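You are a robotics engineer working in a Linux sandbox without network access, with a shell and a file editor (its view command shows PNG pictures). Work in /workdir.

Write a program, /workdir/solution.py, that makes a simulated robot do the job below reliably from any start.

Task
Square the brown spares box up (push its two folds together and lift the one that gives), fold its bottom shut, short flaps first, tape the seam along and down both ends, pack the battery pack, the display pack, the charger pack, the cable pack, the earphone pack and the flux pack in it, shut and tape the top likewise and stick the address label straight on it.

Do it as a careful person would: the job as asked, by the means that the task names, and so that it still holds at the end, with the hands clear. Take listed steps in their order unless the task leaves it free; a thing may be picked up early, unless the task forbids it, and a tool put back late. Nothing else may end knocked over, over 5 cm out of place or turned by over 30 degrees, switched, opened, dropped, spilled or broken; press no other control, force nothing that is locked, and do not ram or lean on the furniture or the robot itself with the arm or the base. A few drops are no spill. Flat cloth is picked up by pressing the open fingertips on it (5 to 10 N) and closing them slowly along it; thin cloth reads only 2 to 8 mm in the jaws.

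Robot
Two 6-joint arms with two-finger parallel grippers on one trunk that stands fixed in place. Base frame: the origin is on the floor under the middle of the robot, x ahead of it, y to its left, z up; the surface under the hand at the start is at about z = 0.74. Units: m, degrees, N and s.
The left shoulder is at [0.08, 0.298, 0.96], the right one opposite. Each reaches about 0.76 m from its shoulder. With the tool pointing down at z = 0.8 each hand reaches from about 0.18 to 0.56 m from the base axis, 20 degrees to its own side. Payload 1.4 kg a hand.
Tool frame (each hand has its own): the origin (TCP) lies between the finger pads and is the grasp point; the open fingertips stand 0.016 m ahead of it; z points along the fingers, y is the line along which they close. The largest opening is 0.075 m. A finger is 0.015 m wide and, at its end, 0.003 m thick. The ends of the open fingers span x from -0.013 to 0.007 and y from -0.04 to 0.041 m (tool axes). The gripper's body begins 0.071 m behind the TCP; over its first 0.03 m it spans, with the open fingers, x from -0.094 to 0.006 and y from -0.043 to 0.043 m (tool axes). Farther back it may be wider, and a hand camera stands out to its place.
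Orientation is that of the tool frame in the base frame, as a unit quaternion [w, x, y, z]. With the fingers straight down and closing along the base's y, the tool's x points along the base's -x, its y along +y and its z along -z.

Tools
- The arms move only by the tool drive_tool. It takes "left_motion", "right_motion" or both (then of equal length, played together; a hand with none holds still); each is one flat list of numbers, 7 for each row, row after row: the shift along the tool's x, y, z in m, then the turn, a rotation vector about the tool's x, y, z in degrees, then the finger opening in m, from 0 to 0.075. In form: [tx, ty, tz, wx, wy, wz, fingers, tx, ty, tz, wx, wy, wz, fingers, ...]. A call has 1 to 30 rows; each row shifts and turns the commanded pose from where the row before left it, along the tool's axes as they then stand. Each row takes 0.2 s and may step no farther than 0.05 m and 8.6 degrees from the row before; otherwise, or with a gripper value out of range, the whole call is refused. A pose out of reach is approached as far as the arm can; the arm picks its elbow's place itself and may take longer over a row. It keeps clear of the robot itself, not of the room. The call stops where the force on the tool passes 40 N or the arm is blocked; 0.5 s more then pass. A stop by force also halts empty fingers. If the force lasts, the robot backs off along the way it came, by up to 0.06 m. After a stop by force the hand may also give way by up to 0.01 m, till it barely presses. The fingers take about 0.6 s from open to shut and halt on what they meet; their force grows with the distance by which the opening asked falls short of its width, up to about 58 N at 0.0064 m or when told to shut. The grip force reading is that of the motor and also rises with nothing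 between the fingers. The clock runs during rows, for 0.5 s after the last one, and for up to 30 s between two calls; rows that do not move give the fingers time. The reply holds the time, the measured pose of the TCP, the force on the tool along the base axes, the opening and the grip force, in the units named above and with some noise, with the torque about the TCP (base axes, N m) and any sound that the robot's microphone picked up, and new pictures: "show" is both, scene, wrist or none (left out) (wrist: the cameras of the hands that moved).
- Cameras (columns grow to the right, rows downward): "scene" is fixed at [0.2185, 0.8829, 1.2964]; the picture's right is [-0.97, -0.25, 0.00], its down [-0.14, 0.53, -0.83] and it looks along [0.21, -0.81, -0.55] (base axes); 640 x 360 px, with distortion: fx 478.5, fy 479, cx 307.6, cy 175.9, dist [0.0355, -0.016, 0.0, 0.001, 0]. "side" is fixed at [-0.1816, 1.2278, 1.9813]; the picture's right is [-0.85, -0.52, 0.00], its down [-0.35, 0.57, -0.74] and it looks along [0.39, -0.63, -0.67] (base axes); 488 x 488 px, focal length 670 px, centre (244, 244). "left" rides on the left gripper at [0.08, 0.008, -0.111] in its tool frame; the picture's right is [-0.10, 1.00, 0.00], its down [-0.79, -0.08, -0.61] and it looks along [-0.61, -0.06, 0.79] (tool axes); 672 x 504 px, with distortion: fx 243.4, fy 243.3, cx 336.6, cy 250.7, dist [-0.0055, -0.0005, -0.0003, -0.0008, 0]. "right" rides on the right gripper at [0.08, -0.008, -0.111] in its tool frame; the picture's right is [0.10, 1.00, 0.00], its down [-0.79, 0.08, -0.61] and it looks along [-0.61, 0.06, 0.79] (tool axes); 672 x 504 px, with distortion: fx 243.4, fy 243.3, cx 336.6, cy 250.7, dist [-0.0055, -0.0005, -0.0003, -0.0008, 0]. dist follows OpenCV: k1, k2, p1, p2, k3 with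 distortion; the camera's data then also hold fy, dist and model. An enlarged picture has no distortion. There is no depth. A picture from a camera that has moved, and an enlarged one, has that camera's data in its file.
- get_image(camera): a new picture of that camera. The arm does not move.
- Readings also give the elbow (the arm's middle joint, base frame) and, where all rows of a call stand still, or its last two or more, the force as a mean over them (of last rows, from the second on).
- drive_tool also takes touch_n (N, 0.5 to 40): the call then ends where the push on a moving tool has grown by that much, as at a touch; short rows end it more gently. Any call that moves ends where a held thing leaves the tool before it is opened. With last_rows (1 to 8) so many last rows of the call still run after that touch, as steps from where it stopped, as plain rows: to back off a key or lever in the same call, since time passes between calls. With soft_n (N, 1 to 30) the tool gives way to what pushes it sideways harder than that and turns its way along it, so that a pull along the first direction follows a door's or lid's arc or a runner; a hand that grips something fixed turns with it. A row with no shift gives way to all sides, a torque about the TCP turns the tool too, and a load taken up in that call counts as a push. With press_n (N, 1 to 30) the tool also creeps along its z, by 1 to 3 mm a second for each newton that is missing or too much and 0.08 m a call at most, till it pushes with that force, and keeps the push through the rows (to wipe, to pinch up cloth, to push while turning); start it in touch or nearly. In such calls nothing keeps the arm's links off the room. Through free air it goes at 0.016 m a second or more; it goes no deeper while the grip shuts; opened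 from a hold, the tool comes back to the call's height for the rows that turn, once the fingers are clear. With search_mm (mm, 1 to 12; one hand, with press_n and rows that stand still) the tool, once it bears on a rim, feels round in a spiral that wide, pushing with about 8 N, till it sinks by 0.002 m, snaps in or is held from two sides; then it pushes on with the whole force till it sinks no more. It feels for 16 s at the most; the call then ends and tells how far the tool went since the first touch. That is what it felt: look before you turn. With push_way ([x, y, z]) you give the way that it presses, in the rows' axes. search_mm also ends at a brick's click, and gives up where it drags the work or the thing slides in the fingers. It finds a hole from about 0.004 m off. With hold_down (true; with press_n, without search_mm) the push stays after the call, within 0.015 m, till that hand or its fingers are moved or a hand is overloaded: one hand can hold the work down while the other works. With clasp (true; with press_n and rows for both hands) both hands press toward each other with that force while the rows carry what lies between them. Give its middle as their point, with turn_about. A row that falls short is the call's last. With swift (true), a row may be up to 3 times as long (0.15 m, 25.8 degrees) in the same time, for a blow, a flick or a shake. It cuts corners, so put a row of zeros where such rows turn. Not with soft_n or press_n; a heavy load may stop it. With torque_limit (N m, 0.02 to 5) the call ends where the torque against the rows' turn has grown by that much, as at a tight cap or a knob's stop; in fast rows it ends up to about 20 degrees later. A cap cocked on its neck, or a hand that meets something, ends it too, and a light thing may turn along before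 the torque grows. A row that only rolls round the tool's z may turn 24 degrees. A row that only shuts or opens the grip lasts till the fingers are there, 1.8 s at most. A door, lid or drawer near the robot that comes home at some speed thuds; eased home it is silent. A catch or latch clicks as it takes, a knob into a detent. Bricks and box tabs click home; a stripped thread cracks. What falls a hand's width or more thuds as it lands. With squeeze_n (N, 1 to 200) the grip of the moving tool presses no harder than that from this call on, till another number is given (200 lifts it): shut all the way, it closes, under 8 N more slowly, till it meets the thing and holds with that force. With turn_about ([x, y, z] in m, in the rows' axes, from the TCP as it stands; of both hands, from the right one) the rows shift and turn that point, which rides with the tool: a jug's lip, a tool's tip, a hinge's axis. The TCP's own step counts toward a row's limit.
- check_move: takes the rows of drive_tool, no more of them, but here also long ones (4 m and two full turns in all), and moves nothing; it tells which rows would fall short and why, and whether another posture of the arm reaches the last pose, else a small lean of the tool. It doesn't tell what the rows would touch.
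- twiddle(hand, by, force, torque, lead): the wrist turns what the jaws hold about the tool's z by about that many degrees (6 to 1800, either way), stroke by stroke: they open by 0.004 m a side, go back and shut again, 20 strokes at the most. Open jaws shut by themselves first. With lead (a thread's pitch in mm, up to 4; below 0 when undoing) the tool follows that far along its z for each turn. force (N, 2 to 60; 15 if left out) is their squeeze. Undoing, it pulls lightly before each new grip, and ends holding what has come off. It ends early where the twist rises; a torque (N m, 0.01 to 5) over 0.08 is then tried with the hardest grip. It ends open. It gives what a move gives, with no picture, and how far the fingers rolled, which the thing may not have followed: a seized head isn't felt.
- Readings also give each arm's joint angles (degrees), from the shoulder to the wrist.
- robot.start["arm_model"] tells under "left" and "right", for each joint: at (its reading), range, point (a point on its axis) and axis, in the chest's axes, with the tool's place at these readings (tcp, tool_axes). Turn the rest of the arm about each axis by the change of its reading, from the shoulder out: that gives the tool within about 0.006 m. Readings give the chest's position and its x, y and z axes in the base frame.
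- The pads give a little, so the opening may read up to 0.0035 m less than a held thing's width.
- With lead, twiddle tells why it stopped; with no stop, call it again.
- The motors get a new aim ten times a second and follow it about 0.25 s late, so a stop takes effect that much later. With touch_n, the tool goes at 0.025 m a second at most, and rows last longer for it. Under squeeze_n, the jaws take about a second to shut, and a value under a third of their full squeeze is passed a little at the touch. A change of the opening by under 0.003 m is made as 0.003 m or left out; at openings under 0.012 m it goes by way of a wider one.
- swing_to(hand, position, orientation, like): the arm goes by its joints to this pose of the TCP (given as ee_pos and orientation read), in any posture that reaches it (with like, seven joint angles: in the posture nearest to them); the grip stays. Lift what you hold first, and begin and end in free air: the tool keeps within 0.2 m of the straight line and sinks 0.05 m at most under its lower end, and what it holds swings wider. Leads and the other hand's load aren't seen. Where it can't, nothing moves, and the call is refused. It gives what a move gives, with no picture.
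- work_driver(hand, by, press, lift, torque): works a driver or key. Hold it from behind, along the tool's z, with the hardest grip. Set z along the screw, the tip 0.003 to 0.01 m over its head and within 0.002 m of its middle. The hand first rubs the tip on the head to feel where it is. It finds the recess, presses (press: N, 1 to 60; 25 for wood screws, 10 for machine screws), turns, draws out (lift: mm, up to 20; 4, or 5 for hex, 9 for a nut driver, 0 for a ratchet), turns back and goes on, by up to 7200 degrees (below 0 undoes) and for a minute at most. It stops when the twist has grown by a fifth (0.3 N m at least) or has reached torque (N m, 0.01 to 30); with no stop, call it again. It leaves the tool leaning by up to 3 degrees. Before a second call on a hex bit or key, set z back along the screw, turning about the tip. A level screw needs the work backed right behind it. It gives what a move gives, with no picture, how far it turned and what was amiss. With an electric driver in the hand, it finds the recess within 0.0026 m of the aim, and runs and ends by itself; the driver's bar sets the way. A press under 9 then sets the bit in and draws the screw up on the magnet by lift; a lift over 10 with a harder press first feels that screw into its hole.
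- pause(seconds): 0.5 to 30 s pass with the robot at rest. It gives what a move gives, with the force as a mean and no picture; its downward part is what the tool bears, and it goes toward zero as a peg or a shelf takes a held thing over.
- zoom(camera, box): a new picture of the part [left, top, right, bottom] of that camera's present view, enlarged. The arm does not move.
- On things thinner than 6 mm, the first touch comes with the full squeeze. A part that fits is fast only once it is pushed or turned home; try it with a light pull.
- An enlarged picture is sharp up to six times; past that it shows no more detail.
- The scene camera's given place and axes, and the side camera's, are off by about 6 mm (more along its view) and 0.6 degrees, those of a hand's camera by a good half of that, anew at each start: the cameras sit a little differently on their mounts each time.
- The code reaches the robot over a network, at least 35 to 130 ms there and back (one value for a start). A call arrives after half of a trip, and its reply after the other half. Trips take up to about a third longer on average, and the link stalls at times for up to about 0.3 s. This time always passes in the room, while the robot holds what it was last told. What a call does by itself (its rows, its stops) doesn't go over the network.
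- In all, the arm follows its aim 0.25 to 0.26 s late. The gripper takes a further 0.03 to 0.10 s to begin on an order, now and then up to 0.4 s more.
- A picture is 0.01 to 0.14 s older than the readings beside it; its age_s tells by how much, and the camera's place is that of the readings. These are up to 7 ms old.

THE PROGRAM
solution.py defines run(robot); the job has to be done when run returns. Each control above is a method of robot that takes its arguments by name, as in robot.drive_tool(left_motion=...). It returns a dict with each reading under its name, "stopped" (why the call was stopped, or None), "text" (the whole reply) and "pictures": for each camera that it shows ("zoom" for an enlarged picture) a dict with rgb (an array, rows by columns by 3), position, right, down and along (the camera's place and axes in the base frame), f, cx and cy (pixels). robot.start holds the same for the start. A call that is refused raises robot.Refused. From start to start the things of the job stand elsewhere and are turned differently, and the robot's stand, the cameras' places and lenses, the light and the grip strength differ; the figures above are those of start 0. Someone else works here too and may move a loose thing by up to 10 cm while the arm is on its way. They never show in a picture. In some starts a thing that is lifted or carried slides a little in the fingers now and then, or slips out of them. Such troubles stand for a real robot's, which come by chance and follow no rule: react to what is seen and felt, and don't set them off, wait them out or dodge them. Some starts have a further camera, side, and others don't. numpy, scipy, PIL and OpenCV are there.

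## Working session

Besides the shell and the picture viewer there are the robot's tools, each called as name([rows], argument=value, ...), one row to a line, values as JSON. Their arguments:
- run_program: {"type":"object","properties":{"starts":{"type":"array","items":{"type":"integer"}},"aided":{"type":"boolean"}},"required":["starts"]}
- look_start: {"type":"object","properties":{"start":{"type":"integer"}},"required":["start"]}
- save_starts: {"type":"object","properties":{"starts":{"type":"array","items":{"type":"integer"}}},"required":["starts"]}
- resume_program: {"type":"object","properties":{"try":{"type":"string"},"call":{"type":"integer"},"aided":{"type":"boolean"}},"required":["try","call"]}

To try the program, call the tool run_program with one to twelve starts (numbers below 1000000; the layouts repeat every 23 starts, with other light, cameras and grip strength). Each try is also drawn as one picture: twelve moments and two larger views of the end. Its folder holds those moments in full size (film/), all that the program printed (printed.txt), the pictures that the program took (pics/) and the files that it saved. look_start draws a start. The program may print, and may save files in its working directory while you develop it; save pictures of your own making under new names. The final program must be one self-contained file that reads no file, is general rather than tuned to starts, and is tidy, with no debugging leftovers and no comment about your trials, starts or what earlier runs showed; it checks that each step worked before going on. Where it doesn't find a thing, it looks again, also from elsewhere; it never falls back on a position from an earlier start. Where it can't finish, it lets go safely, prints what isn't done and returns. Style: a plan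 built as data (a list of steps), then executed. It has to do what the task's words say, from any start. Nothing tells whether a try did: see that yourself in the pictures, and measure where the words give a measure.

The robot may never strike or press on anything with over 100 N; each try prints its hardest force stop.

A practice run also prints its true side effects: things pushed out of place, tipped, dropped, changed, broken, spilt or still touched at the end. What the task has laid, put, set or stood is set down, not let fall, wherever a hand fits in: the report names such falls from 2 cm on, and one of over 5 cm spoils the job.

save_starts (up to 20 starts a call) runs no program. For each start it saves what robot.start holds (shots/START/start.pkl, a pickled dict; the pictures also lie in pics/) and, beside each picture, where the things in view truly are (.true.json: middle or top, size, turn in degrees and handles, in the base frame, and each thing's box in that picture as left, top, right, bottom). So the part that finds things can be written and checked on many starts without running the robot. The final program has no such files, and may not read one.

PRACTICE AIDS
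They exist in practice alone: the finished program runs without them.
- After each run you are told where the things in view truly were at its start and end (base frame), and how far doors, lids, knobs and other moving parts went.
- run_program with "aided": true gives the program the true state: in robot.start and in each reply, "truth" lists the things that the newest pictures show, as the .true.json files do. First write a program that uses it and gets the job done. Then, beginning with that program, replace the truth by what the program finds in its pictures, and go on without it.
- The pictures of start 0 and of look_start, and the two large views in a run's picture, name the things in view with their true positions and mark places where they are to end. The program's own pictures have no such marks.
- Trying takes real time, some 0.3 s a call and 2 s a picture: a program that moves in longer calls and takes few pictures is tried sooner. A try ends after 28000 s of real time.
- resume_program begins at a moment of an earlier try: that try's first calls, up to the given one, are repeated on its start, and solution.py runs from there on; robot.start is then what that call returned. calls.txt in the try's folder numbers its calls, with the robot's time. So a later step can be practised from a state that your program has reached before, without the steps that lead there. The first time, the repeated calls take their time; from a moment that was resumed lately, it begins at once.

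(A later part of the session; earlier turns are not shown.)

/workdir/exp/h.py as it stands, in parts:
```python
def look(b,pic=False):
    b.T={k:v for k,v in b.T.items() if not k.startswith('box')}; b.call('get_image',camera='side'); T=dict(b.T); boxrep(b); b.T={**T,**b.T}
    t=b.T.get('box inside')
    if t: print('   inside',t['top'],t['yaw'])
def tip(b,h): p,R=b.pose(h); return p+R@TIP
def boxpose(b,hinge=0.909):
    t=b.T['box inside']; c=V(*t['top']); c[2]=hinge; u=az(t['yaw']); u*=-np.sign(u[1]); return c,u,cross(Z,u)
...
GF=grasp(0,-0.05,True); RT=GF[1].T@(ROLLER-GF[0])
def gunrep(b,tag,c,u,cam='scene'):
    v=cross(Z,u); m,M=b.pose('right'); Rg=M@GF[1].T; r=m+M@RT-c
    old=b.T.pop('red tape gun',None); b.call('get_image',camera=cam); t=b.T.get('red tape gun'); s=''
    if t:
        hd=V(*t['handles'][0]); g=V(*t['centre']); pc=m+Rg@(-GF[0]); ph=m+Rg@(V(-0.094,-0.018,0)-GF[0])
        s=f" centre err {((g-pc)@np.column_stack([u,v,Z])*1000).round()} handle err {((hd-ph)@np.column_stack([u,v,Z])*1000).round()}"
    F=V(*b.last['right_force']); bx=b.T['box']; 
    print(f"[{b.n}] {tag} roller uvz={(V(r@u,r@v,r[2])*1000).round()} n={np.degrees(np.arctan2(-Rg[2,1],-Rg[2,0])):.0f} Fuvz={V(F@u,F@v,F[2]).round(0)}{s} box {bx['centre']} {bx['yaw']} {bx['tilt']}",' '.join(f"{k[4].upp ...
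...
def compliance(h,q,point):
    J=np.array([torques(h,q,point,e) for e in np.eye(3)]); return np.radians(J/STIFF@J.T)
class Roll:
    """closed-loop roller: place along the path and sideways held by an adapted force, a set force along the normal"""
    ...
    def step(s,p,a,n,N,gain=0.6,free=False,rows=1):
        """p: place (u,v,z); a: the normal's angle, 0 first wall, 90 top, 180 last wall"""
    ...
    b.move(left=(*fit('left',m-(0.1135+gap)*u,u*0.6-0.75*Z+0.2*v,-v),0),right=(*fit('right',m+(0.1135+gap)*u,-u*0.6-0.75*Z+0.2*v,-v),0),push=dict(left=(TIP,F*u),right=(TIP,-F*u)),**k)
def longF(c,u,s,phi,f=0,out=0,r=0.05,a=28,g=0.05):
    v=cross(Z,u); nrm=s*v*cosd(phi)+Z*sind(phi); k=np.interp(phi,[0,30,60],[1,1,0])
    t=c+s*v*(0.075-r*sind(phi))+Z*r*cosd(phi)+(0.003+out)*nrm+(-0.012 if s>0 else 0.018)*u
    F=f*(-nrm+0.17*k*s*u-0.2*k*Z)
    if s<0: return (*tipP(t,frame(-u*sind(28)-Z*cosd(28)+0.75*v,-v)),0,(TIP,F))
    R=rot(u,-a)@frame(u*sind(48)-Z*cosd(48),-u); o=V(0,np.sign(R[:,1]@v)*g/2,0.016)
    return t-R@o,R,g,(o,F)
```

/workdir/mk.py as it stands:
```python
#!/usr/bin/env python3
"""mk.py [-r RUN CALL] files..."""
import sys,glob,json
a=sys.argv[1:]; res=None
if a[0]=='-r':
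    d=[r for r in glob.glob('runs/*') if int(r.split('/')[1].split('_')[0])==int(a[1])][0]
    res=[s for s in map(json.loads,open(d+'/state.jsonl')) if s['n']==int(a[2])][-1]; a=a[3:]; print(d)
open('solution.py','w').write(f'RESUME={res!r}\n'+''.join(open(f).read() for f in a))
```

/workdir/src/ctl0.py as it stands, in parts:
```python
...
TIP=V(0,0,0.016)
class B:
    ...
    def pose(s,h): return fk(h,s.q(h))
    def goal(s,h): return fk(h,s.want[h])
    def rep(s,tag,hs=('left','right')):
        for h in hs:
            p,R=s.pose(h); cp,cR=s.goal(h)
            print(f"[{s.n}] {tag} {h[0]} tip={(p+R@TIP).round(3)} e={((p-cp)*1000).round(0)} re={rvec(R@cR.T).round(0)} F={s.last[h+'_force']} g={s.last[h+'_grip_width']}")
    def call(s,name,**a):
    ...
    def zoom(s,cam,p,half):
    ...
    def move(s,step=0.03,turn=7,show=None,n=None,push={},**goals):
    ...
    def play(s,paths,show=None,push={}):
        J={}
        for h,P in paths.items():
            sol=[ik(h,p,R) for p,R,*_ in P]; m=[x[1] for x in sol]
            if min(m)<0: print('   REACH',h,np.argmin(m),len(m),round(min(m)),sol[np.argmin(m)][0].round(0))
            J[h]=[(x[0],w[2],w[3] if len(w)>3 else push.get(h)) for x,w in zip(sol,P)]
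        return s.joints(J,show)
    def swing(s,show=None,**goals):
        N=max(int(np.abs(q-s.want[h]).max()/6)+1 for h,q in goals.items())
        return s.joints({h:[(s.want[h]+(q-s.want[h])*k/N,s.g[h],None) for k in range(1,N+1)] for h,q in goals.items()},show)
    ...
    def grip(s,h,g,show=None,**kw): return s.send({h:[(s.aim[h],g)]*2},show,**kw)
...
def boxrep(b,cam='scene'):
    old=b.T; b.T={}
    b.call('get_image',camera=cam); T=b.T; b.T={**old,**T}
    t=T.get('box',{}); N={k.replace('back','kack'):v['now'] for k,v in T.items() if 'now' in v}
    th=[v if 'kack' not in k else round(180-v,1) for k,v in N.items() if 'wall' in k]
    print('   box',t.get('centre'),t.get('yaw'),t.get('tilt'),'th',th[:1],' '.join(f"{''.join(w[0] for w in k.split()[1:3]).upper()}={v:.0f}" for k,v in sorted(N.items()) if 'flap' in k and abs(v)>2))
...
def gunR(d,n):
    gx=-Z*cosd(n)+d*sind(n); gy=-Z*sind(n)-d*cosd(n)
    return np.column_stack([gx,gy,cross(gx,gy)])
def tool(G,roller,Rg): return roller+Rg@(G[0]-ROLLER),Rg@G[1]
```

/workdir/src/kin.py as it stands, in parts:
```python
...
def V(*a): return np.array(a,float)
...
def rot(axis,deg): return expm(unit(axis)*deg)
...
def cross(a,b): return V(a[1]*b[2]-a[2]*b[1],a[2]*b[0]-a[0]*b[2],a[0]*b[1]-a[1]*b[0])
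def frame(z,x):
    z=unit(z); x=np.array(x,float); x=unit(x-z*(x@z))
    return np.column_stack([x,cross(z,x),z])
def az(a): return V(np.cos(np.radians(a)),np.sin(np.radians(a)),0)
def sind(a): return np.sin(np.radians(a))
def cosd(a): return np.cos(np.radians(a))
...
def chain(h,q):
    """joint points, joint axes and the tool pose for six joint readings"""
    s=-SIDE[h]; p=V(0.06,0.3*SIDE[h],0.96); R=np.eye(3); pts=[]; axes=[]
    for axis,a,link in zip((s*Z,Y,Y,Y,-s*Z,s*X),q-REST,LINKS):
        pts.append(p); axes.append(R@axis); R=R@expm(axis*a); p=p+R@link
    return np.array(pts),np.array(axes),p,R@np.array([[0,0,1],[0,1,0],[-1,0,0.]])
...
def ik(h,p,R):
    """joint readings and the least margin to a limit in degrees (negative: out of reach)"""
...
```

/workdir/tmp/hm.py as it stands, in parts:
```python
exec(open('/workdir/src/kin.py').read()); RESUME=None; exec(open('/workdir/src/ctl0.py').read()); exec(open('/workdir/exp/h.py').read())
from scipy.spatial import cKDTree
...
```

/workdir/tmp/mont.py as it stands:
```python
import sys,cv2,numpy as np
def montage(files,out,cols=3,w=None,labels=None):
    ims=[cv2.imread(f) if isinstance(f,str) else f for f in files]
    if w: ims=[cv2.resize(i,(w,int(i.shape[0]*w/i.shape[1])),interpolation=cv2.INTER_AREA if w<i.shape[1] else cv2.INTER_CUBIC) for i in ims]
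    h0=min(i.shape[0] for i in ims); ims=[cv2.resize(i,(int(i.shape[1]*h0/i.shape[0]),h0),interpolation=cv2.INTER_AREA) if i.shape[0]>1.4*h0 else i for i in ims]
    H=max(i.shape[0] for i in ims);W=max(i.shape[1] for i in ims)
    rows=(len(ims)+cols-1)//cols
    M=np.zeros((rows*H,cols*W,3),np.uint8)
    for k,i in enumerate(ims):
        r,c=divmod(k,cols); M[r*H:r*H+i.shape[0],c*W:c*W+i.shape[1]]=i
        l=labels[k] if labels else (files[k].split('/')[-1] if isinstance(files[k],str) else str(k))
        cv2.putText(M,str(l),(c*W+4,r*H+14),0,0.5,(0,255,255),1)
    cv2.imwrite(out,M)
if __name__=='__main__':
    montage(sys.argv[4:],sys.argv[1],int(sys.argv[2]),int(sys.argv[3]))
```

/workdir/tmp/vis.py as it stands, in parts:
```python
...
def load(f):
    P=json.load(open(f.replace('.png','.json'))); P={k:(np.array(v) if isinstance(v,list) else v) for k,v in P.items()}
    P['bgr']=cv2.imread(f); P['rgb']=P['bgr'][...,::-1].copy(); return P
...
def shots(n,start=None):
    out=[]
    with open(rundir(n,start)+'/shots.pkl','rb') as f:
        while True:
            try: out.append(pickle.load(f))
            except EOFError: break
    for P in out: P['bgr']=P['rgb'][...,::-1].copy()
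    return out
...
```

View /workdir/tmp/m.png

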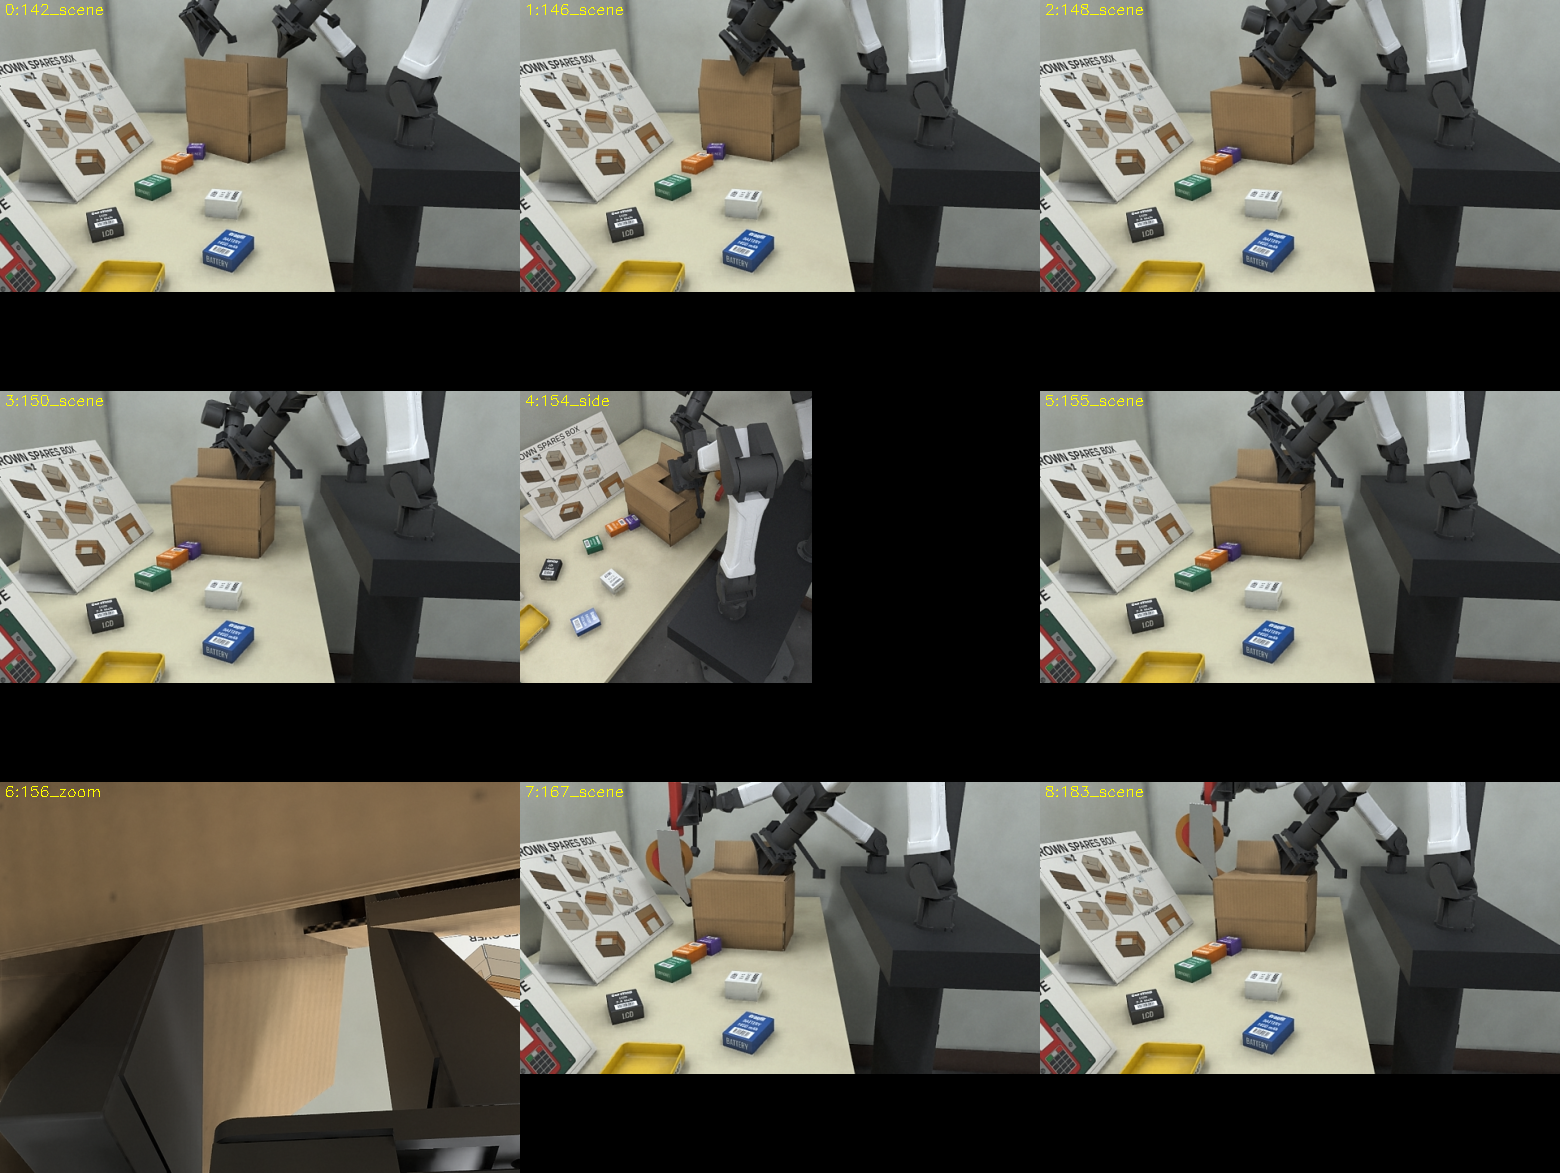

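```bash
cd /workdir && cat > tmp/k5.py <<'E'
exec(open('src/kin.py').read())
def pinch(c,u,s,phi,tau,r=0.055,inn=0.006):
    v=cross(Z,u); e=Z*cosd(phi)-s*v*sind(phi)
    return c+s*0.075*v+r*e+(-0.11+inn)*u,frame(u*cosd(tau)-e*sind(tau),-e)
for z in (0.913,0.843):
  for cx,cy,yaw in ((0.43,-0.01,-34),(0.48,0,-30),(0.535,0,-30),(0.43,0,-50)):
    for tau in (5,15,25):
        out=[]
        for s in (-1,1):
            for phi in (0,40,75):
                p,R=pinch(V(cx,cy,z),az(yaw),s,phi,tau); q,m=ik('left',p,R); out.append(f'{m:4.0f}')
            p,R=pinch(V(cx,cy,z),az(yaw),s,75,tau,inn=-0.03); q,m=ik('left',p,R); out.append(f'({m:3.0f})'); pts=chain('left',q)[0]; out.append(str(pts[3].round(2)))
        print(z,cx,yaw,tau,*out)
E
python3 tmp/k5.py
```

```text
0.913 0.43 -34 5   20   11  -14 (-23) [0.14 0.23 0.94]   13   11  -10 (-18) [0.12 0.19 0.94]
0.913 0.43 -34 15   28   16   -4 (-11) [0.16 0.24 0.95]   21   18    2 ( -3) [0.12 0.17 0.96]
0.913 0.43 -34 25   37   24    7 (  2) [0.18 0.24 0.97]   31   27   15 ( 13) [0.13 0.14 0.97]
0.913 0.48 -30 5   26   19   -7 (-14) [0.17 0.22 0.94]   20   18   -5 (-11) [0.16 0.18 0.94]
0.913 0.48 -30 15   34   23    1 ( -4) [0.19 0.23 0.95]   28   25    6 (  1) [0.16 0.15 0.96]
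0.913 0.48 -30 25   43   30   11 (  6) [0.22 0.24 0.97]   37   34   18 ( 15) [0.16 0.13 0.97]
0.913 0.535 -30 5   32   21    1 ( -5) [0.23 0.21 0.94]   31   21    2 ( -4) [0.2  0.17 0.94]
0.913 0.535 -30 15   41   34    9 (  4) [0.25 0.22 0.95]   39   34   11 (  6) [0.2  0.15 0.96]
0.913 0.535 -30 25   51   41   18 ( 14) [0.27 0.23 0.97]   48   42   21 ( 17) [0.21 0.12 0.97]
0.913 0.43 -50 5   10   11   -9 (-15) [0.19 0.27 0.94]   23   12  -15 (-25) [0.15 0.25 0.94]
0.913 0.43 -50 15   19   19    4 (  1) [0.22 0.27 0.96]   31   16   -6 (-14) [0.14 0.23 0.95]
0.913 0.43 -50 25   29   29   20 ( 20) [0.25 0.27 0.98]   40   22    4 ( -2) [0.14 0.21 0.96]
0.843 0.43 -34 5    5  -14  -38 (-52) [0.14 0.23 0.87]   -1  -14  -32 (-44) [0.12 0.19 0.87]
0.843 0.43 -34 15   21    9  -28 (-41) [0.16 0.24 0.88]   13   11  -20 (-28) [0.12 0.17 0.89]
0.843 0.43 -34 25   28   17  -16 (-27) [0.18 0.24 0.9 ]   21   20   -4 (-10) [0.13 0.14 0.9 ]
0.843 0.48 -30 5    8   -7  -27 (-38) [0.17 0.22 0.87]    4   -7  -23 (-33) [0.16 0.18 0.87]
0.843 0.48 -30 15   27   13  -19 (-29) [0.19 0.23 0.88]   21   15  -12 (-20) [0.16 0.15 0.89]
0.843 0.48 -30 25   35   25   -8 (-17) [0.22 0.24 0.9 ]   29   28    1 ( -5) [0.16 0.13 0.9 ]
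0.843 0.535 -30 5   12    1  -15 (-24) [0.23 0.21 0.87]   11    1  -14 (-22) [0.2  0.17 0.87]
0.843 0.535 -30 15   35   19   -7 (-15) [0.25 0.22 0.88]   33   20   -5 (-12) [0.2  0.15 0.89]
0.843 0.535 -30 25   43   36    3 ( -4) [0.27 0.23 0.9 ]   40   37    6 ( -0) [0.21 0.12 0.9 ]
0.843 0.43 -50 5   -3  -13  -30 (-40) [0.19 0.27 0.87]    7  -13  -39 (-53) [0.15 0.25 0.87]
0.843 0.43 -50 15   10   14  -16 (-23) [0.22 0.27 0.89]   24    8  -32 (-46) [0.14 0.23 0.88]
0.843 0.43 -50 25   19   22    1 ( -2) [0.25 0.27 0.91]   31   16  -21 (-34) [0.14 0.21 0.89]
```

```bash
cd /workdir
python3 - <<'E'
s=open('exp/h.py').read()
s=s[:s.index('def longF')]
s+='''def servo(b,F,gain=0.6,fmax=14,rows=1,tag='',**goals):
    b.play({h:[(t-R@o,R,g,(o,F[h]))]*rows for h,(t,R,g,o) in goals.items()}); s=''
    for h,(t,R,g,o) in goals.items():
        p,M=b.pose(h); e=t-(p+M@o); s+=f' {h[0]} e={(e@b.A*1000).round()} F={(F[h]@b.A).round(1)}'
        f=F[h]+gain*np.linalg.solve(compliance(h,b.want[h],o),e); F[h]=f*min(1,fmax/np.linalg.norm(f))
    print(b.n,tag,s)
def put(t,R,g,o): return t-R@o,R,g
'''
open('exp/h.py','w').write(s)
E
cat > exp/e26.py <<'E'
def run(robot):
    b=B(robot); c,u,v=boxpose(b,0.913); b.A=np.column_stack([u,v,Z])
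    RR=frame(-Z+0.36*v,-v); oR=V(-0.01,0,0.016); RL=frame(u*sind(35)-Z*cosd(35),-u); oL=V(0,0.003*np.sign(RL[:,1]@-v),0.016)
    def arc(s,phi,r,beta,out=0):
        e=Z*cosd(phi)-s*v*sind(phi); n=s*v*cosd(phi)+Z*sind(phi)
        return c+s*0.075*v+r*e+n*(0.002+out+(0.075-r)*np.tan(np.radians(max(beta-phi,0))))
    right=lambda phi,r=0.052,out=0:(arc(-1,phi,r,18,out),RR,0.06,oR)
    left=lambda phi,r=0.052,out=0:(arc(1,phi,r,10,out),RL,0,oL)
    Rs=frame(-Z+0.9*v,-v); Ls=rot(u,-30)@RL
    supL=lambda out=0,z=-0.012:(c+(0.077+out)*v+z*Z,Ls,0,oL)
    supR=lambda out=0,z=-0.012:(c-(0.077+out)*v+z*Z,Rs,0.06,oR)
    b.move(left=put(*supL(0.03,0.11)),right=put(*right(0,0.11,0.02)))
    b.move(left=put(*supL(0.02)),right=put(*right(0,0.052,0.01)),step=0.02)
    F=dict(left=np.zeros(3),right=np.zeros(3))
    for phi in (0,5,12,20,28,36,45,54,63,72,81,88,90):
        servo(b,F,left=supL(),right=right(phi),tag=phi)
        if phi in(12,28,45,63,90): boxrep(b)
    b.call('pause',seconds=3)
    b.move(left=put(*supL(0.02)),right=put(*right(90)),n=2); b.move(right=put(*right(90,out=0.07)),step=0.015); look(b)
    c,u,v=boxpose(b,0.913)
    b.move(left=put(*left(0,0.052,0.02)),right=put(*supR(0.03,0.07))); b.move(right=put(*supR(0.01)),step=0.02)
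    F=dict(left=np.zeros(3),right=np.zeros(3))
    for phi in (0,5,12,20,28,36,45,54,63,72,81,88,90):
        servo(b,F,left=left(phi),right=supR(),tag=phi)
        if phi in(12,28,45,63,90): boxrep(b)
    b.call('pause',seconds=3)
    b.move(right=put(*supR(0.02)),left=put(*left(90)),n=2); b.move(left=put(*left(90,out=0.08)),step=0.015); look(b)
E
./mk.py -r 39 107 src/kin.py src/ctl0.py exp/h.py exp/e26.py
```

```text
runs/039_start12
```

resume_program(try="039_start12", call=107, aided=true)

```text
start 12: the program ran to its end; ended at 194 s after 50 calls; force stops 0; side effects: none; picture: runs/043_start12/film.png
truly, at the start (base frame, m): brown spares box middle [0.317, 0.166, 0.742], turned -85.0 degrees; battery pack middle [0.385, 0.516, 0.751], turned 157.0 degrees; brown spares box inside top [0.275, 0.163, 0.818], turned -85.0 degrees; display pack middle [0.605, 0.454, 0.752], turned -148.0 degrees; charger pack middle [0.411, 0.372, 0.758], turned 83.0 degrees; cable pack middle [0.555, 0.154, 0.754], turned -22.0 degrees; earphone pack middle [0.569, 0.302, 0.755], turned 152.0 degrees; flux pack middle [0.527, 0.069, 0.756], turned 2.0 degrees; address label middle [0.509, -0.354, 0.815], turned -93.0 degrees; brown spares box left bottom flap middle [0.232, 0.194, 0.748], turned to 0.0 degrees (shut 90.0, open 0.0); brown spares box left wall middle [0.314, 0.201, 0.748], turned to 2.0 degrees (shut 90.0, open 0.0); brown spares box front bottom flap middle [0.231, 0.159, 0.742], turned to 0.0 degrees (shut 90.0, open 0.0); brown spares box left top flap middle [0.396, 0.209, 0.748], turned to 0.0 degrees (shut 90.0, open 0.0); label feeder middle [0.535, -0.355, 0.777], turned -93.0 degrees; brown spares box front top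 flap middle [0.403, 0.174, 0.742], turned to 0.0 degrees (shut 90.0, open 0.0); red tape gun middle [0.489, -0.195, 0.769], turned 7.0 degrees
truly, at the end (base frame, m): brown spares box middle [0.406, -0.048, 0.864], turned -32.0 degrees; battery pack middle [0.385, 0.516, 0.751], turned 157.0 degrees; brown spares box inside top [0.446, 0.017, 0.906], turned -32.0 degrees; display pack middle [0.605, 0.454, 0.752], turned -148.0 degrees; charger pack middle [0.412, 0.375, 0.758], turned 83.0 degrees; cable pack middle [0.555, 0.154, 0.754], turned -22.0 degrees; earphone pack middle [0.569, 0.302, 0.755], turned 152.0 degrees; flux pack middle [0.54, 0.085, 0.756], turned -2.0 degrees; brown spares box front bottom flap middle [0.41, -0.041, 0.949], turned to 13.3 degrees (shut 90.0, open 0.0); brown spares box back bottom flap middle [0.477, 0.053, 0.936], turned to 51.7 degrees (shut 90.0, open 0.0); brown spares box left bottom flap middle [0.386, 0.053, 0.906], turned to 93.6 degrees (shut 90.0, open 0.0); brown spares box front top flap middle [0.406, -0.048, 0.778], turned to 0.0 degrees (shut 90.0, open 0.0); brown spares box right bottom flap middle [0.512, -0.022, 0.907], turned to 92.5 degrees (shut 90.0, open 0.0); brown spares box back wall middle [0.492, 0.079, 0.864], turned to 92.6 degrees (shut 90.0, open 0.0); brown spares box left wall middle [0.354, 0.075, 0.864], turned to 87.4 degrees (shut 90.0, open 0.0); brown spares box right wall middle [0.544, -0.044, 0.864], turned to 87.4 degrees (shut 90.0, open 0.0)
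truly, parts that move: brown spares box left bottom flap turns from 90 (shut) to 0 (open) degrees: 0 at the start, 0 to 93.8 on the way, 93.6 at the end; brown spares box left wall turns from 90 (shut) to 0 (open) degrees: 2 at the start, 2 to 89 on the way, 87.4 at the end; brown spares box front bottom flap turns from 90 (shut) to 0 (open) degrees: 0 at the start, -0.6 to 27.9 on the way, 13.3 at the end; brown spares box left top flap turns from 90 (shut) to 0 (open) degrees: 0 at the start, 0 to 0 on the way, 0 at the end; brown spares box front top flap turns from 90 (shut) to 0 (open) degrees: 0 at the start, -0.2 to 4.8 on the way, 0 at the end; brown spares box right bottom flap turns from 90 (shut) to 0 (open) degrees: 92.6 at the start, 92.5 to 92.6 on the way, 92.5 at the end; brown spares box right wall turns from 90 (shut) to 0 (open) degrees: 87.4 at the start, 87.4 to 89 on the way, 87.4 at the end; brown spares box back bottom flap turns from 90 (shut) to 0 (open) degrees: -1.1 at the start, -1.1 to 90.4 on the way, 51.7 at the end
0.] F=[-0.2 -1.2  0.9] r e=[0. 9. 2.] F=[-0.4  2.8 -2.3]
118 45  l e=[-1. -7.  0.] F=[-0.  -1.9  0.7] r e=[ 0. 14.  2.] F=[-0.4  3.6 -2.4]
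   box [0.391, -0.07, 0.867] -33.0 91 th [87.4] FB=21 KT=4 LB=94 RB=93
120 54  l e=[-1. -9.  0.] F=[ 0.3 -2.7  0.4] r e=[ 1. 19.  4.] F=[-0.5  5.  -3. ]
121 63  l e=[ -1. -11.   1.] F=[ 0.6 -3.7  0.2] r e=[ 3. 21.  3.] F=[-0.5  6.8 -3.4]
   box [0.394, -0.065, 0.864] -33.0 90 th [87.4] FB=24 KT=10 LB=94 RB=93
123 72  l e=[ -1. -12.   1.] F=[ 1.1 -5.  -0.1] r e=[ 4. 24. -2.] F=[-0.3  8.9 -4.3]
124 81  l e=[ -1. -14.   1.] F=[ 1.6 -6.4 -0.5] r e=[ 4. 26. -1.] F=[ 0.1 11.5 -6.4]
125 88  l e=[ -1. -14.   1.] F=[ 2.2 -8.1 -0.8] r e=[ 4. 28. -2.] F=[ 0.4 12.1 -7.1]
126 90  l e=[ -1. -13.   1.] F=[ 2.8 -9.7 -1.2] r e=[ 5. 29. -2.] F=[ 0.6 11.8 -7.5]
   box [0.397, -0.061, 0.864] -33.0 91 th [87.4] FB=28 KB=3 KT=13 LB=94 RB=93
   box [0.398, -0.052, 0.865] -34.0 90 th [87.4] FB=16 LB=94 RB=92
   inside [0.44, 0.013, 0.907] -34.0
135 0  l e=[2. 0. 2.] F=[0. 0. 0.] r e=[-1.  3.  3.] F=[0. 0. 0.]
136 5  l e=[-0. -7.  1.] F=[ 0.1 -0.   0.1] r e=[-0.  2.  1.] F=[-0.1  0.2  0.1]
137 12  l e=[ 1. -8. -1.] F=[-0.  -0.7  0.4] r e=[-1.  2.  1.] F=[-0.2  0.4  0.1]
   box [0.396, -0.051, 0.864] -32.0 89 th [87.4] FB=13 KB=6 LB=94 RB=92
139 20  l e=[-1. -7. -2.] F=[ 0.4 -1.4 -0. ] r e=[0. 2. 1.] F=[-0.3  0.6  0.1]
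140 28  l e=[ -3. -10.  -4.] F=[ 0.5 -2.1 -0.3] r e=[-1.  3.  2.] F=[-0.3  0.9  0. ]
   box [0.397, -0.054, 0.864] -33.0 90 th [87.4] FB=13 KB=13 LB=94 RB=92
142 36  l e=[-4. -8. -5.] F=[ 0.4 -3.  -0.6] r e=[-0.  4.  3.] F=[-0.4  1.3 -0. ]
143 45  l e=[ -4. -12.  -8.] F=[ 0.3 -3.7 -1. ] r e=[0. 4. 3.] F=[-0.5  1.9 -0.1]
   box [0.396, -0.055, 0.864] -33.0 90 th [87.4] FB=13 FT=3 KB=21 LB=94 RB=92
145 54  l e=[ -6. -13. -10.] F=[ 0.5 -4.8 -2. ] r e=[2. 7. 5.] F=[-0.5  2.5 -0.3]
146 63  l e=[ -7.  -8. -11.] F=[ 0.6 -6.1 -3.2] r e=[2. 7. 5.] F=[-0.4  3.5 -0.6]
   box [0.395, -0.058, 0.864] -33.0 90 th [87.4] FB=13 FT=5 KB=39 LB=94 RB=92
148 72  l e=[-7. -2. -9.] F=[ 0.8 -6.8 -4.5] r e=[2. 7. 5.] F=[-0.2  4.5 -0.9]
149 81  l e=[-1.  6. -3.] F=[ 0.9 -7.  -5.5] r e=[1. 5. 4.] F=[-0.1  5.5 -1.2]
150 88  l e=[ 2. 20. -0.] F=[ 1.1 -6.4 -6.1] r e=[ 1. -1. -1.] F=[-0.   6.2 -1.4]
151 90  l e=[ 2. 18. -2.] F=[ 1.5 -4.5 -6.4] r e=[ 0. -1. -1.] F=[ 0.1  6.  -1.3]
   box [0.399, -0.051, 0.864] -33.0 90 th [88.7] FB=13 KB=90 LB=94 RB=92
   box [0.406, -0.048, 0.864] -32.0 90 th [87.4] FB=13 KB=52 LB=94 RB=92
   inside [0.446, 0.017, 0.906] -32.0
```

```bash
cd /workdir && head -14 runs/043_start12/printed.txt; python3 - <<'E'
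exec(open('tmp/vis.py').read())
S=shots(43)
ims=[cv2.resize(P['bgr'][0:220,180:430],None,fx=1.5,fy=1.5,interpolation=cv2.INTER_CUBIC) for P in S if P['cam']=='scene']
ims=ims[:12]
while len(ims)%4: ims.append(ims[0]*0)
cv2.imwrite('tmp/m.png',np.vstack([np.hstack(ims[i:i+4]) for i in range(0,len(ims),4)]))
E
```

```text
110 0  l e=[3. 0. 7.] F=[0. 0. 0.] r e=[-1.  3.  1.] F=[0. 0. 0.]
111 5  l e=[-1. -2.  2.] F=[-0.2  0.2  0.9] r e=[0. 5. 2.] F=[-0.1  0.3  0.1]
112 12  l e=[-1. -3.  0.] F=[-0.5  0.1  1.3] r e=[-1.  4. -0.] F=[-0.2  0.7  0.1]
   box [0.387, -0.074, 0.866] -34.0 91 th [87.4] FB=7 LB=94 RB=93
114 20  l e=[-1. -5. -1.] F=[-0.5 -0.2  1.3] r e=[-1.  4. -3.] F=[-0.3  1.2 -0.2]
115 28  l e=[-1. -4. -0.] F=[-0.3 -0.7  1. ] r e=[-1.  7. -3.] F=[-0.3  1.8 -1.1]
   box [0.389, -0.072, 0.866] -33.0 91 th [87.4] FB=15 KT=2 LB=94 RB=93
117 36  l e=[-1. -6.  0.] F=[-0.2 -1.2  0.9] r e=[0. 9. 2.] F=[-0.4  2.8 -2.3]
118 45  l e=[-1. -7.  0.] F=[-0.  -1.9  0.7] r e=[ 0. 14.  2.] F=[-0.4  3.6 -2.4]
   box [0.391, -0.07, 0.867] -33.0 91 th [87.4] FB=21 KT=4 LB=94 RB=93
120 54  l e=[-1. -9.  0.] F=[ 0.3 -2.7  0.4] r e=[ 1. 19.  4.] F=[-0.5  5.  -3. ]
121 63  l e=[ -1. -11.   1.] F=[ 0.6 -3.7  0.2] r e=[ 3. 21.  3.] F=[-0.5  6.8 -3.4]
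   box [0.394, -0.065, 0.864] -33.0 90 th [87.4] FB=24 KT=10 LB=94 RB=93
123 72  l e=[ -1. -12.   1.] F=[ 1.1 -5.  -0.1] r e=[ 4. 24. -2.] F=[-0.3  8.9 -4.3]
```

View /workdir/tmp/m.png

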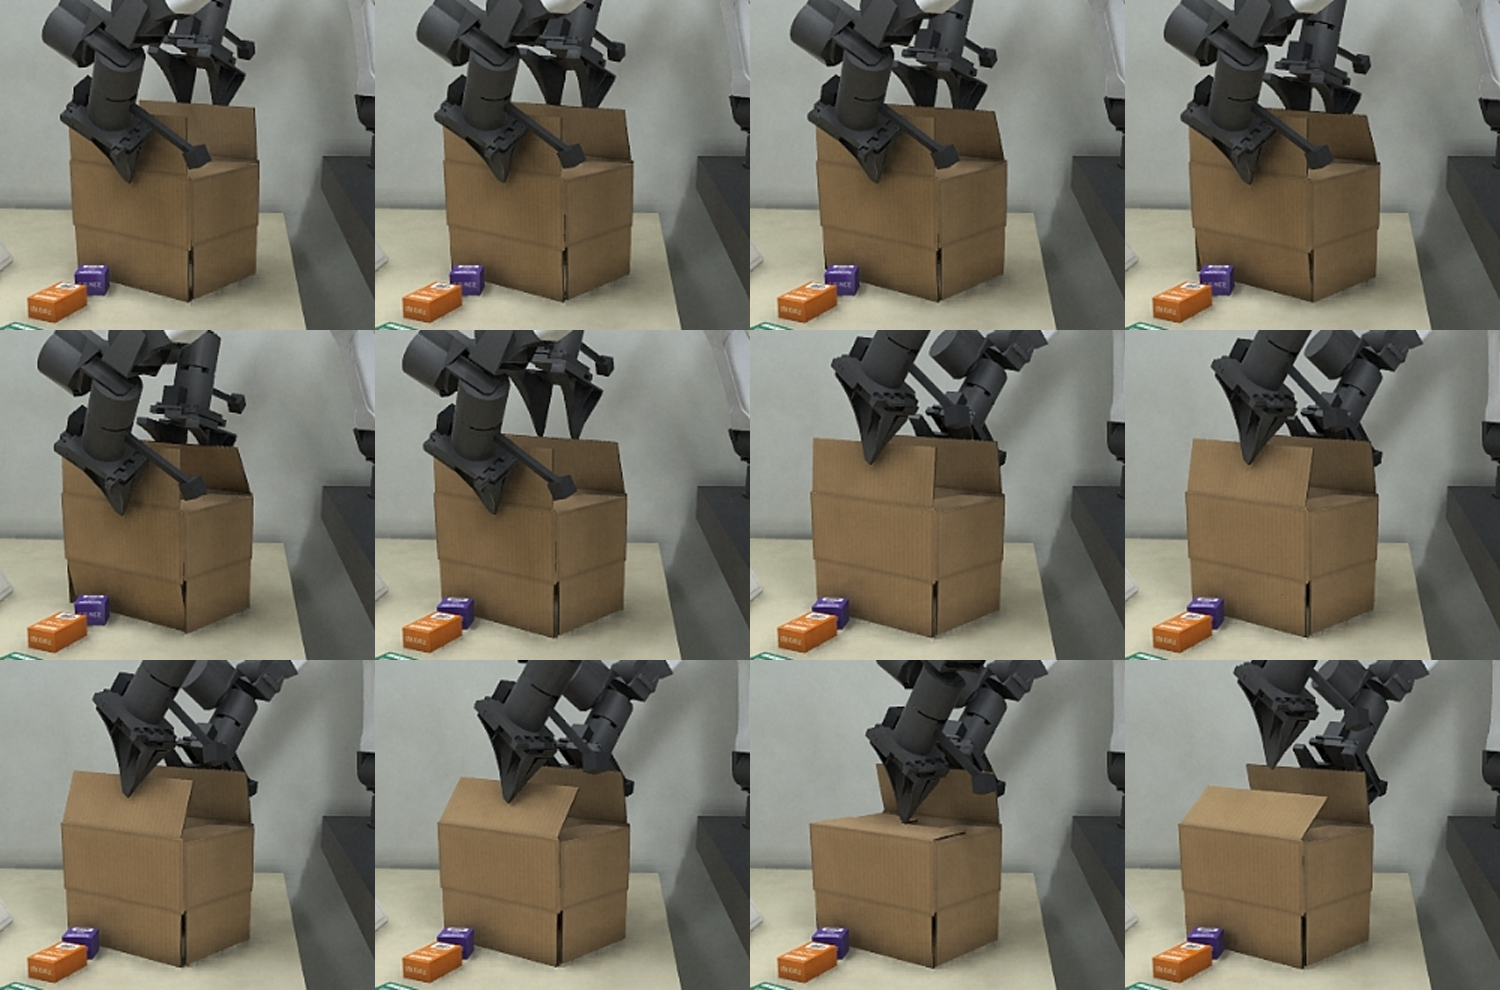

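```bash
cd /workdir && cat >> exp/h.py <<'E'
def point(b,h,o): p,M=b.pose(h); return p+M@o
def fold(b,c,w,H,R,g,o,beta,S,Rs,gs,os,r=0.055,half=0.075):
    """folds the flap on the side w of the box with hand H while S backs the other wall"""
    u=cross(w,Z); back=c-(half+0.002)*w-0.012*Z; f=1.5; fr=fu=0; Fs=np.zeros(3); phi=-6; shift=0
    off=lambda p: 0.002+(0.075-r)*np.tan(np.radians(max(beta-p,0)))
    for k in range(40):
        aim=min(phi+12,93); e=Z*cosd(aim)-w*sind(aim); n=w*cosd(aim)+Z*sind(aim)
        hinge=c+(half+shift)*w; t=hinge+r*e+off(aim)*n
        model=np.interp(aim,[0,10,50],[0,2,6]); F=-(f+model)*n+fr*e+fu*u
        b.play({H:[(t-R@o,R,g,(o,F))],S:[(back-Rs@os,Rs,gs,(os,Fs-w*(F@w)*0.85))]})
        es=back-point(b,S,os); shift=np.clip(-es@w,-0.02,0.02); d=point(b,H,o)-c-(half+shift)*w
        raw=np.degrees(np.arctan2(-d@w,d[2])); rad=np.hypot(d@w,d[2]); P=np.arange(-30,120.); last=phi
        phi=np.interp(raw,P-np.degrees(np.arctan2([off(p) for p in P],r)),P)
        er=(np.hypot(r,off(phi))-rad)*(Z*cosd(phi)-w*sind(phi))-u*(d@u)
        dF=0.6*np.linalg.solve(compliance(H,b.want[H],o),er); fr=np.clip(fr+dF@e,-4,4); fu=np.clip(fu+dF@u,-3,3)
        f=np.clip(f+0.12*(8-(phi-last)),-3,8)
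        Fs=Fs+0.4*np.linalg.solve(compliance(S,b.want[S],os),es); Fs=np.clip(Fs,-3,3)
        print(f'{b.n} phi={phi:.0f} r={rad*1000:.0f} u={d@u*1000:.0f} shift={shift*1000:.0f} f={f+model:.1f} fr={fr:.1f} Fs={(Fs@b.A).round(1)}')
        if k%4==3: boxrep(b)
        if phi>80 and phi-last<1.5: break
    b.call('pause',seconds=3); boxrep(b)
    t=point(b,H,o); b.move(**{H:put(t,R,g,o),S:put(back-0.02*w,Rs,gs,os)},n=2); b.move(**{H:put(t+0.075*Z,R,g,o)},step=0.015)
E
cat > exp/e26.py <<'E'
def run(robot):
    b=B(robot); c,u,v=boxpose(b,0.913); b.A=np.column_stack([u,v,Z])
    RR=frame(-Z+0.36*v,-v); oR=V(-0.01,0,0.016); RL=frame(u*sind(35)-Z*cosd(35),-u); oL=V(0,0.003*np.sign(RL[:,1]@-v),0.016)
    Rs=frame(-Z+0.9*v,-v); Ls=rot(u,-30)@RL
    b.move(left=put(c+0.11*v+0.1*Z,Ls,0,oL),right=put(c-0.105*v+0.11*Z,RR,0.06,oR))
    b.move(left=put(c+0.09*v-0.012*Z,Ls,0,oL),right=put(c-0.095*v+0.055*Z,RR,0.06,oR),step=0.02)
    fold(b,c,-v,'right',RR,0.06,oR,18,'left',Ls,0,oL); look(b)
    c,u,v=boxpose(b,0.913)
    b.move(left=put(c+0.095*v+0.055*Z,RL,0,oL),right=put(c-0.105*v+0.06*Z,Rs,0.06,oR)); b.move(right=put(c-0.087*v-0.012*Z,Rs,0.06,oR),step=0.02)
    fold(b,c,v,'left',RL,0,oL,10,'right',Rs,0.06,oR); look(b)
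E
./mk.py -r 39 107 src/kin.py src/ctl0.py exp/h.py exp/e26.py
```

```text
runs/039_start12
```

resume_program(try="039_start12", call=107, aided=true)

```text
start 12: the program ran to its end; ended at 192 s after 46 calls; force stops 0; side effects: none; picture: runs/044_start12/film.png
truly, at the start (base frame, m): brown spares box middle [0.317, 0.166, 0.742], turned -85.0 degrees; battery pack middle [0.385, 0.516, 0.751], turned 157.0 degrees; brown spares box inside top [0.275, 0.163, 0.818], turned -85.0 degrees; display pack middle [0.605, 0.454, 0.752], turned -148.0 degrees; charger pack middle [0.411, 0.372, 0.758], turned 83.0 degrees; cable pack middle [0.555, 0.154, 0.754], turned -22.0 degrees; earphone pack middle [0.569, 0.302, 0.755], turned 152.0 degrees; flux pack middle [0.527, 0.069, 0.756], turned 2.0 degrees; address label middle [0.509, -0.354, 0.815], turned -93.0 degrees; brown spares box left bottom flap middle [0.232, 0.194, 0.748], turned to 0.0 degrees (shut 90.0, open 0.0); brown spares box left wall middle [0.314, 0.201, 0.748], turned to 2.0 degrees (shut 90.0, open 0.0); brown spares box front bottom flap middle [0.231, 0.159, 0.742], turned to 0.0 degrees (shut 90.0, open 0.0); brown spares box left top flap middle [0.396, 0.209, 0.748], turned to 0.0 degrees (shut 90.0, open 0.0); label feeder middle [0.535, -0.355, 0.777], turned -93.0 degrees; brown spares box front top flap middle [0.403, 0.174, 0.742], turned to 0.0 degrees (shut 90.0, open 0.0); red tape gun middle [0.489, -0.195, 0.769], turned 7.0 degrees
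truly, at the end (base frame, m): brown spares box middle [0.392, -0.08, 0.864], turned -33.0 degrees; battery pack middle [0.385, 0.516, 0.751], turned 157.0 degrees; brown spares box inside top [0.433, -0.015, 0.906], turned -33.0 degrees; display pack middle [0.605, 0.454, 0.752], turned -148.0 degrees; charger pack middle [0.412, 0.375, 0.758], turned 83.0 degrees; cable pack middle [0.555, 0.154, 0.754], turned -22.0 degrees; earphone pack middle [0.569, 0.302, 0.755], turned 152.0 degrees; flux pack middle [0.527, 0.069, 0.756], turned 2.0 degrees; address label middle [0.509, -0.354, 0.815], turned -93.0 degrees; brown spares box front bottom flap middle [0.408, -0.055, 0.936], turned to 51.5 degrees (shut 90.0, open 0.0); brown spares box back bottom flap middle [0.464, 0.021, 0.936], turned to 51.6 degrees (shut 90.0, open 0.0); brown spares box left bottom flap middle [0.373, 0.021, 0.906], turned to 93.7 degrees (shut 90.0, open 0.0); brown spares box front top flap middle [0.393, -0.079, 0.778], turned to 1.6 degrees (shut 90.0, open 0.0); brown spares box right bottom flap middle [0.499, -0.056, 0.907], turned to 92.5 degrees (shut 90.0, open 0.0); brown spares box back wall middle [0.48, 0.046, 0.864], turned to 92.6 degrees (shut 90.0, open 0.0); brown spares box left wall middle [0.342, 0.043, 0.864], turned to 87.4 degrees (shut 90.0, open 0.0)
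truly, parts that move: brown spares box left bottom flap turns from 90 (shut) to 0 (open) degrees: 0 at the start, 0 to 93.8 on the way, 93.7 at the end; brown spares box left wall turns from 90 (shut) to 0 (open) degrees: 2 at the start, 2 to 87.7 on the way, 87.4 at the end; brown spares box front bottom flap turns from 90 (shut) to 0 (open) degrees: 0 at the start, -0.6 to 90.4 on the way, 51.5 at the end; brown spares box left top flap turns from 90 (shut) to 0 (open) degrees: 0 at the start, 0 to 0 on the way, 0 at the end; brown spares box front top flap turns from 90 (shut) to 0 (open) degrees: 0 at the start, -0.4 to 3.1 on the way, 1.6 at the end; brown spares box right bottom flap turns from 90 (shut) to 0 (open) degrees: 92.6 at the start, 92.5 to 92.6 on the way, 92.5 at the end; brown spares box right wall turns from 90 (shut) to 0 (open) degrees: 87.4 at the start, 87.4 to 87.5 on the way, 87.4 at the end; brown spares box back bottom flap turns from 90 (shut) to 0 (open) degrees: -1.1 at the start, -1.1 to 90.4 on the way, 51.6 at the end
110 phi=8 r=54 u=-2 shift=2 f=2.0 fr=0.4 Fs=[0.1 0.1 0. ]
111 phi=16 r=56 u=-2 shift=-2 f=3.8 fr=0.4 Fs=[ 0.2 -0.   0.1]
112 phi=21 r=49 u=1 shift=-2 f=5.0 fr=1.2 Fs=[ 0.4 -0.2  0.1]
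113 phi=23 r=49 u=1 shift=-3 f=6.1 fr=2.1 Fs=[ 0.5 -0.4  0.1]
   box [0.389, -0.074, 0.871] -33.0 93 th [87.4] FB=19 KB=3 LB=94 RB=93
115 phi=26 r=49 u=2 shift=-2 f=7.0 fr=2.9 Fs=[ 0.6 -0.6  0.1]
116 phi=30 r=51 u=2 shift=-2 f=7.7 fr=3.3 Fs=[ 0.8 -0.8  0.1]
117 phi=40 r=51 u=2 shift=-1 f=8.0 fr=3.7 Fs=[ 0.8 -0.8  0.1]
118 phi=54 r=48 u=2 shift=1 f=7.9 fr=4.0 Fs=[ 0.8 -0.7  0.2]
   box [0.387, -0.075, 0.866] -34.0 91 th [87.4] FB=52 LB=94 RB=93
120 phi=68 r=47 u=3 shift=0 f=7.3 fr=4.0 Fs=[ 0.8 -0.7  0.3]
121 phi=78 r=51 u=2 shift=-0 f=7.0 fr=4.0 Fs=[ 0.7 -0.7  0.4]
122 phi=86 r=49 u=1 shift=-1 f=7.0 fr=4.0 Fs=[ 0.7 -0.7  0.5]
123 phi=87 r=49 u=2 shift=-1 f=7.9 fr=4.0 Fs=[ 0.7 -0.8  0.6]
   box [0.386, -0.074, 0.864] -35.0 90 th [87.7] FB=90 LB=94 RB=93
   box [0.386, -0.074, 0.864] -35.0 90 th [87.7] FB=90 LB=94 RB=93
   box [0.389, -0.067, 0.864] -36.0 90 th [87.5] FB=52 KT=2 LB=94 RB=92
   inside [0.434, -0.005, 0.906] -36.0
133 phi=10 r=56 u=-1 shift=-0 f=1.8 fr=-0.3 Fs=[-0.  -0.4  0.5]
134 phi=17 r=58 u=-1 shift=-3 f=3.9 fr=-0.8 Fs=[-0.1 -0.4  0.9]
135 phi=21 r=54 u=-0 shift=-3 f=5.0 fr=-0.7 Fs=[-0.  -0.4  1. ]
136 phi=22 r=55 u=-0 shift=-3 f=6.2 fr=-0.7 Fs=[ 0.  -0.1  1. ]
   box [0.394, -0.074, 0.864] -33.0 90 th [87.4] FB=52 FT=3 KB=17 LB=94 RB=92
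138 phi=27 r=54 u=-0 shift=-3 f=6.8 fr=-0.5 Fs=[0.1 0.  1. ]
139 phi=34 r=53 u=0 shift=-2 f=7.4 fr=-0.3 Fs=[0.2 0.2 1. ]
140 phi=47 r=54 u=0 shift=-2 f=7.5 fr=-0.1 Fs=[0.2 0.3 1.1]
141 phi=56 r=54 u=1 shift=-3 f=7.7 fr=0.0 Fs=[0.2 0.4 1.1]
   box [0.394, -0.074, 0.864] -33.0 90 th [87.4] FB=52 FT=3 KB=56 LB=94 RB=92
143 phi=68 r=53 u=1 shift=-1 f=7.3 fr=0.2 Fs=[0.2 0.6 1. ]
144 phi=80 r=52 u=1 shift=-1 f=6.8 fr=0.5 Fs=[0.2 0.8 0.9]
145 phi=88 r=52 u=1 shift=-1 f=6.8 fr=0.8 Fs=[0.2 1.  0.8]
146 phi=88 r=52 u=1 shift=-1 f=7.7 fr=1.1 Fs=[0.1 1.1 0.8]
   box [0.395, -0.072, 0.864] -33.0 90 th [87.4] FB=52 KB=90 LB=94 RB=92
   box [0.395, -0.072, 0.864] -33.0 90 th [87.4] FB=52 KB=90 LB=94 RB=92
   box [0.392, -0.08, 0.864] -33.0 90 th [87.4] FB=52 KB=52 LB=94 RB=92
   inside [0.433, -0.015, 0.906] -33.0
```

```bash
cd /workdir
cat >> exp/h.py <<'E'
def holdA(b,c,u,at=-0.02,N=22):
    v=cross(Z,u); R=frame(u*sind(45)-Z*cosd(45),-u); t=c+at*u
    b.move(left=put(t+0.075*Z,R,0.07,TIP)); b.move(left=put(t+0.04*Z,R,0.07,TIP),step=0.012)
    F=np.zeros(3)
    for z,f,g in((0.03,2,0.07),(0.02,7,0.06),(0.01,12,0.05),(0,16,0.044),(0,N,0.044)):
        b.play(dict(left=[(*put(t+z*Z,R,g,TIP),(TIP,F-f*Z))]*2)); e=(t-tip(b,'left')); print(b.n,'hold',(e@b.A*1000).round(),end=''); e[2]=0
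        F+=0.6*np.linalg.solve(compliance('left',b.want['left'],TIP),e); boxrep(b)
def pickgun(b,gun):
    H='right'; g=V(*gun['centre']); Rg=rot(Z,gun['yaw']); p,R=g+Rg@GF[0],Rg@GF[1]
    b.move(right=(V(0.34,-0.16,1.0),frame(-Z+0.4*X,-X),0.05))
    q=ik(H,p+0.1*Z,R)[0]; b.swing(right=q); b.move(right=(p+0.03*Z,R)); b.move(right=(p-0.002*Z,R),step=0.008); b.grip(H,0); b.rep('grip',[H])
    b.load[H]=(4.8,V(0.08,0,0))
    b.move(right=(p+0.14*Z,R))
E
cat > exp/e27.py <<'E'
def run(robot):
    b=B(robot); gun=dict(centre=[0.376,-0.291,0.769],yaw=-82)
    c,u,v=boxpose(b,0.915); b.A=np.column_stack([u,v,Z])
    b.move(right=(b.goal('right')[0]+0.08*Z-0.04*v,b.goal('right')[1]))
    pickgun(b,gun); holdA(b,c,u); look(b); b.zoom('left',c,0.1)
    c,u,v=boxpose(b,0.915); H='right'; d=-u
    P=lambda s,z,n: (*tool(GF,c+s*u+z*Z,gunR(d,n)),0)
    b.swing(right=ik(H,*P(0.19,0.0,0)[:2])[0]); b.move(right=P(0.145,-0.055,0),step=0.015); gunrep(b,'near',c,u)
    r=Roll(b,c,u)
    for s in (0.14,0.135,0.13): r.step((s,0,-0.055),0,0,0,free=True)
    for N in (2,4): r.step((0.12,0,-0.055),0,0,N,gain=0)
    b.zoom('scene',c+0.12*u-0.03*Z,0.09)
    r.T+=1
    for z in np.arange(-0.05,-0.009,0.004): r.step((0.12,0,z),0,0,np.interp(z,[-0.05,-0.015],[4,8]))
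    gunrep(b,'',c,u); b.zoom('scene',c+0.12*u-0.03*Z,0.09); b.zoom('right',c+0.12*u-0.03*Z,0.09)
E
./mk.py -r 44 153 src/kin.py src/ctl0.py exp/h.py exp/e27.py
```

```text
runs/044_start12
```

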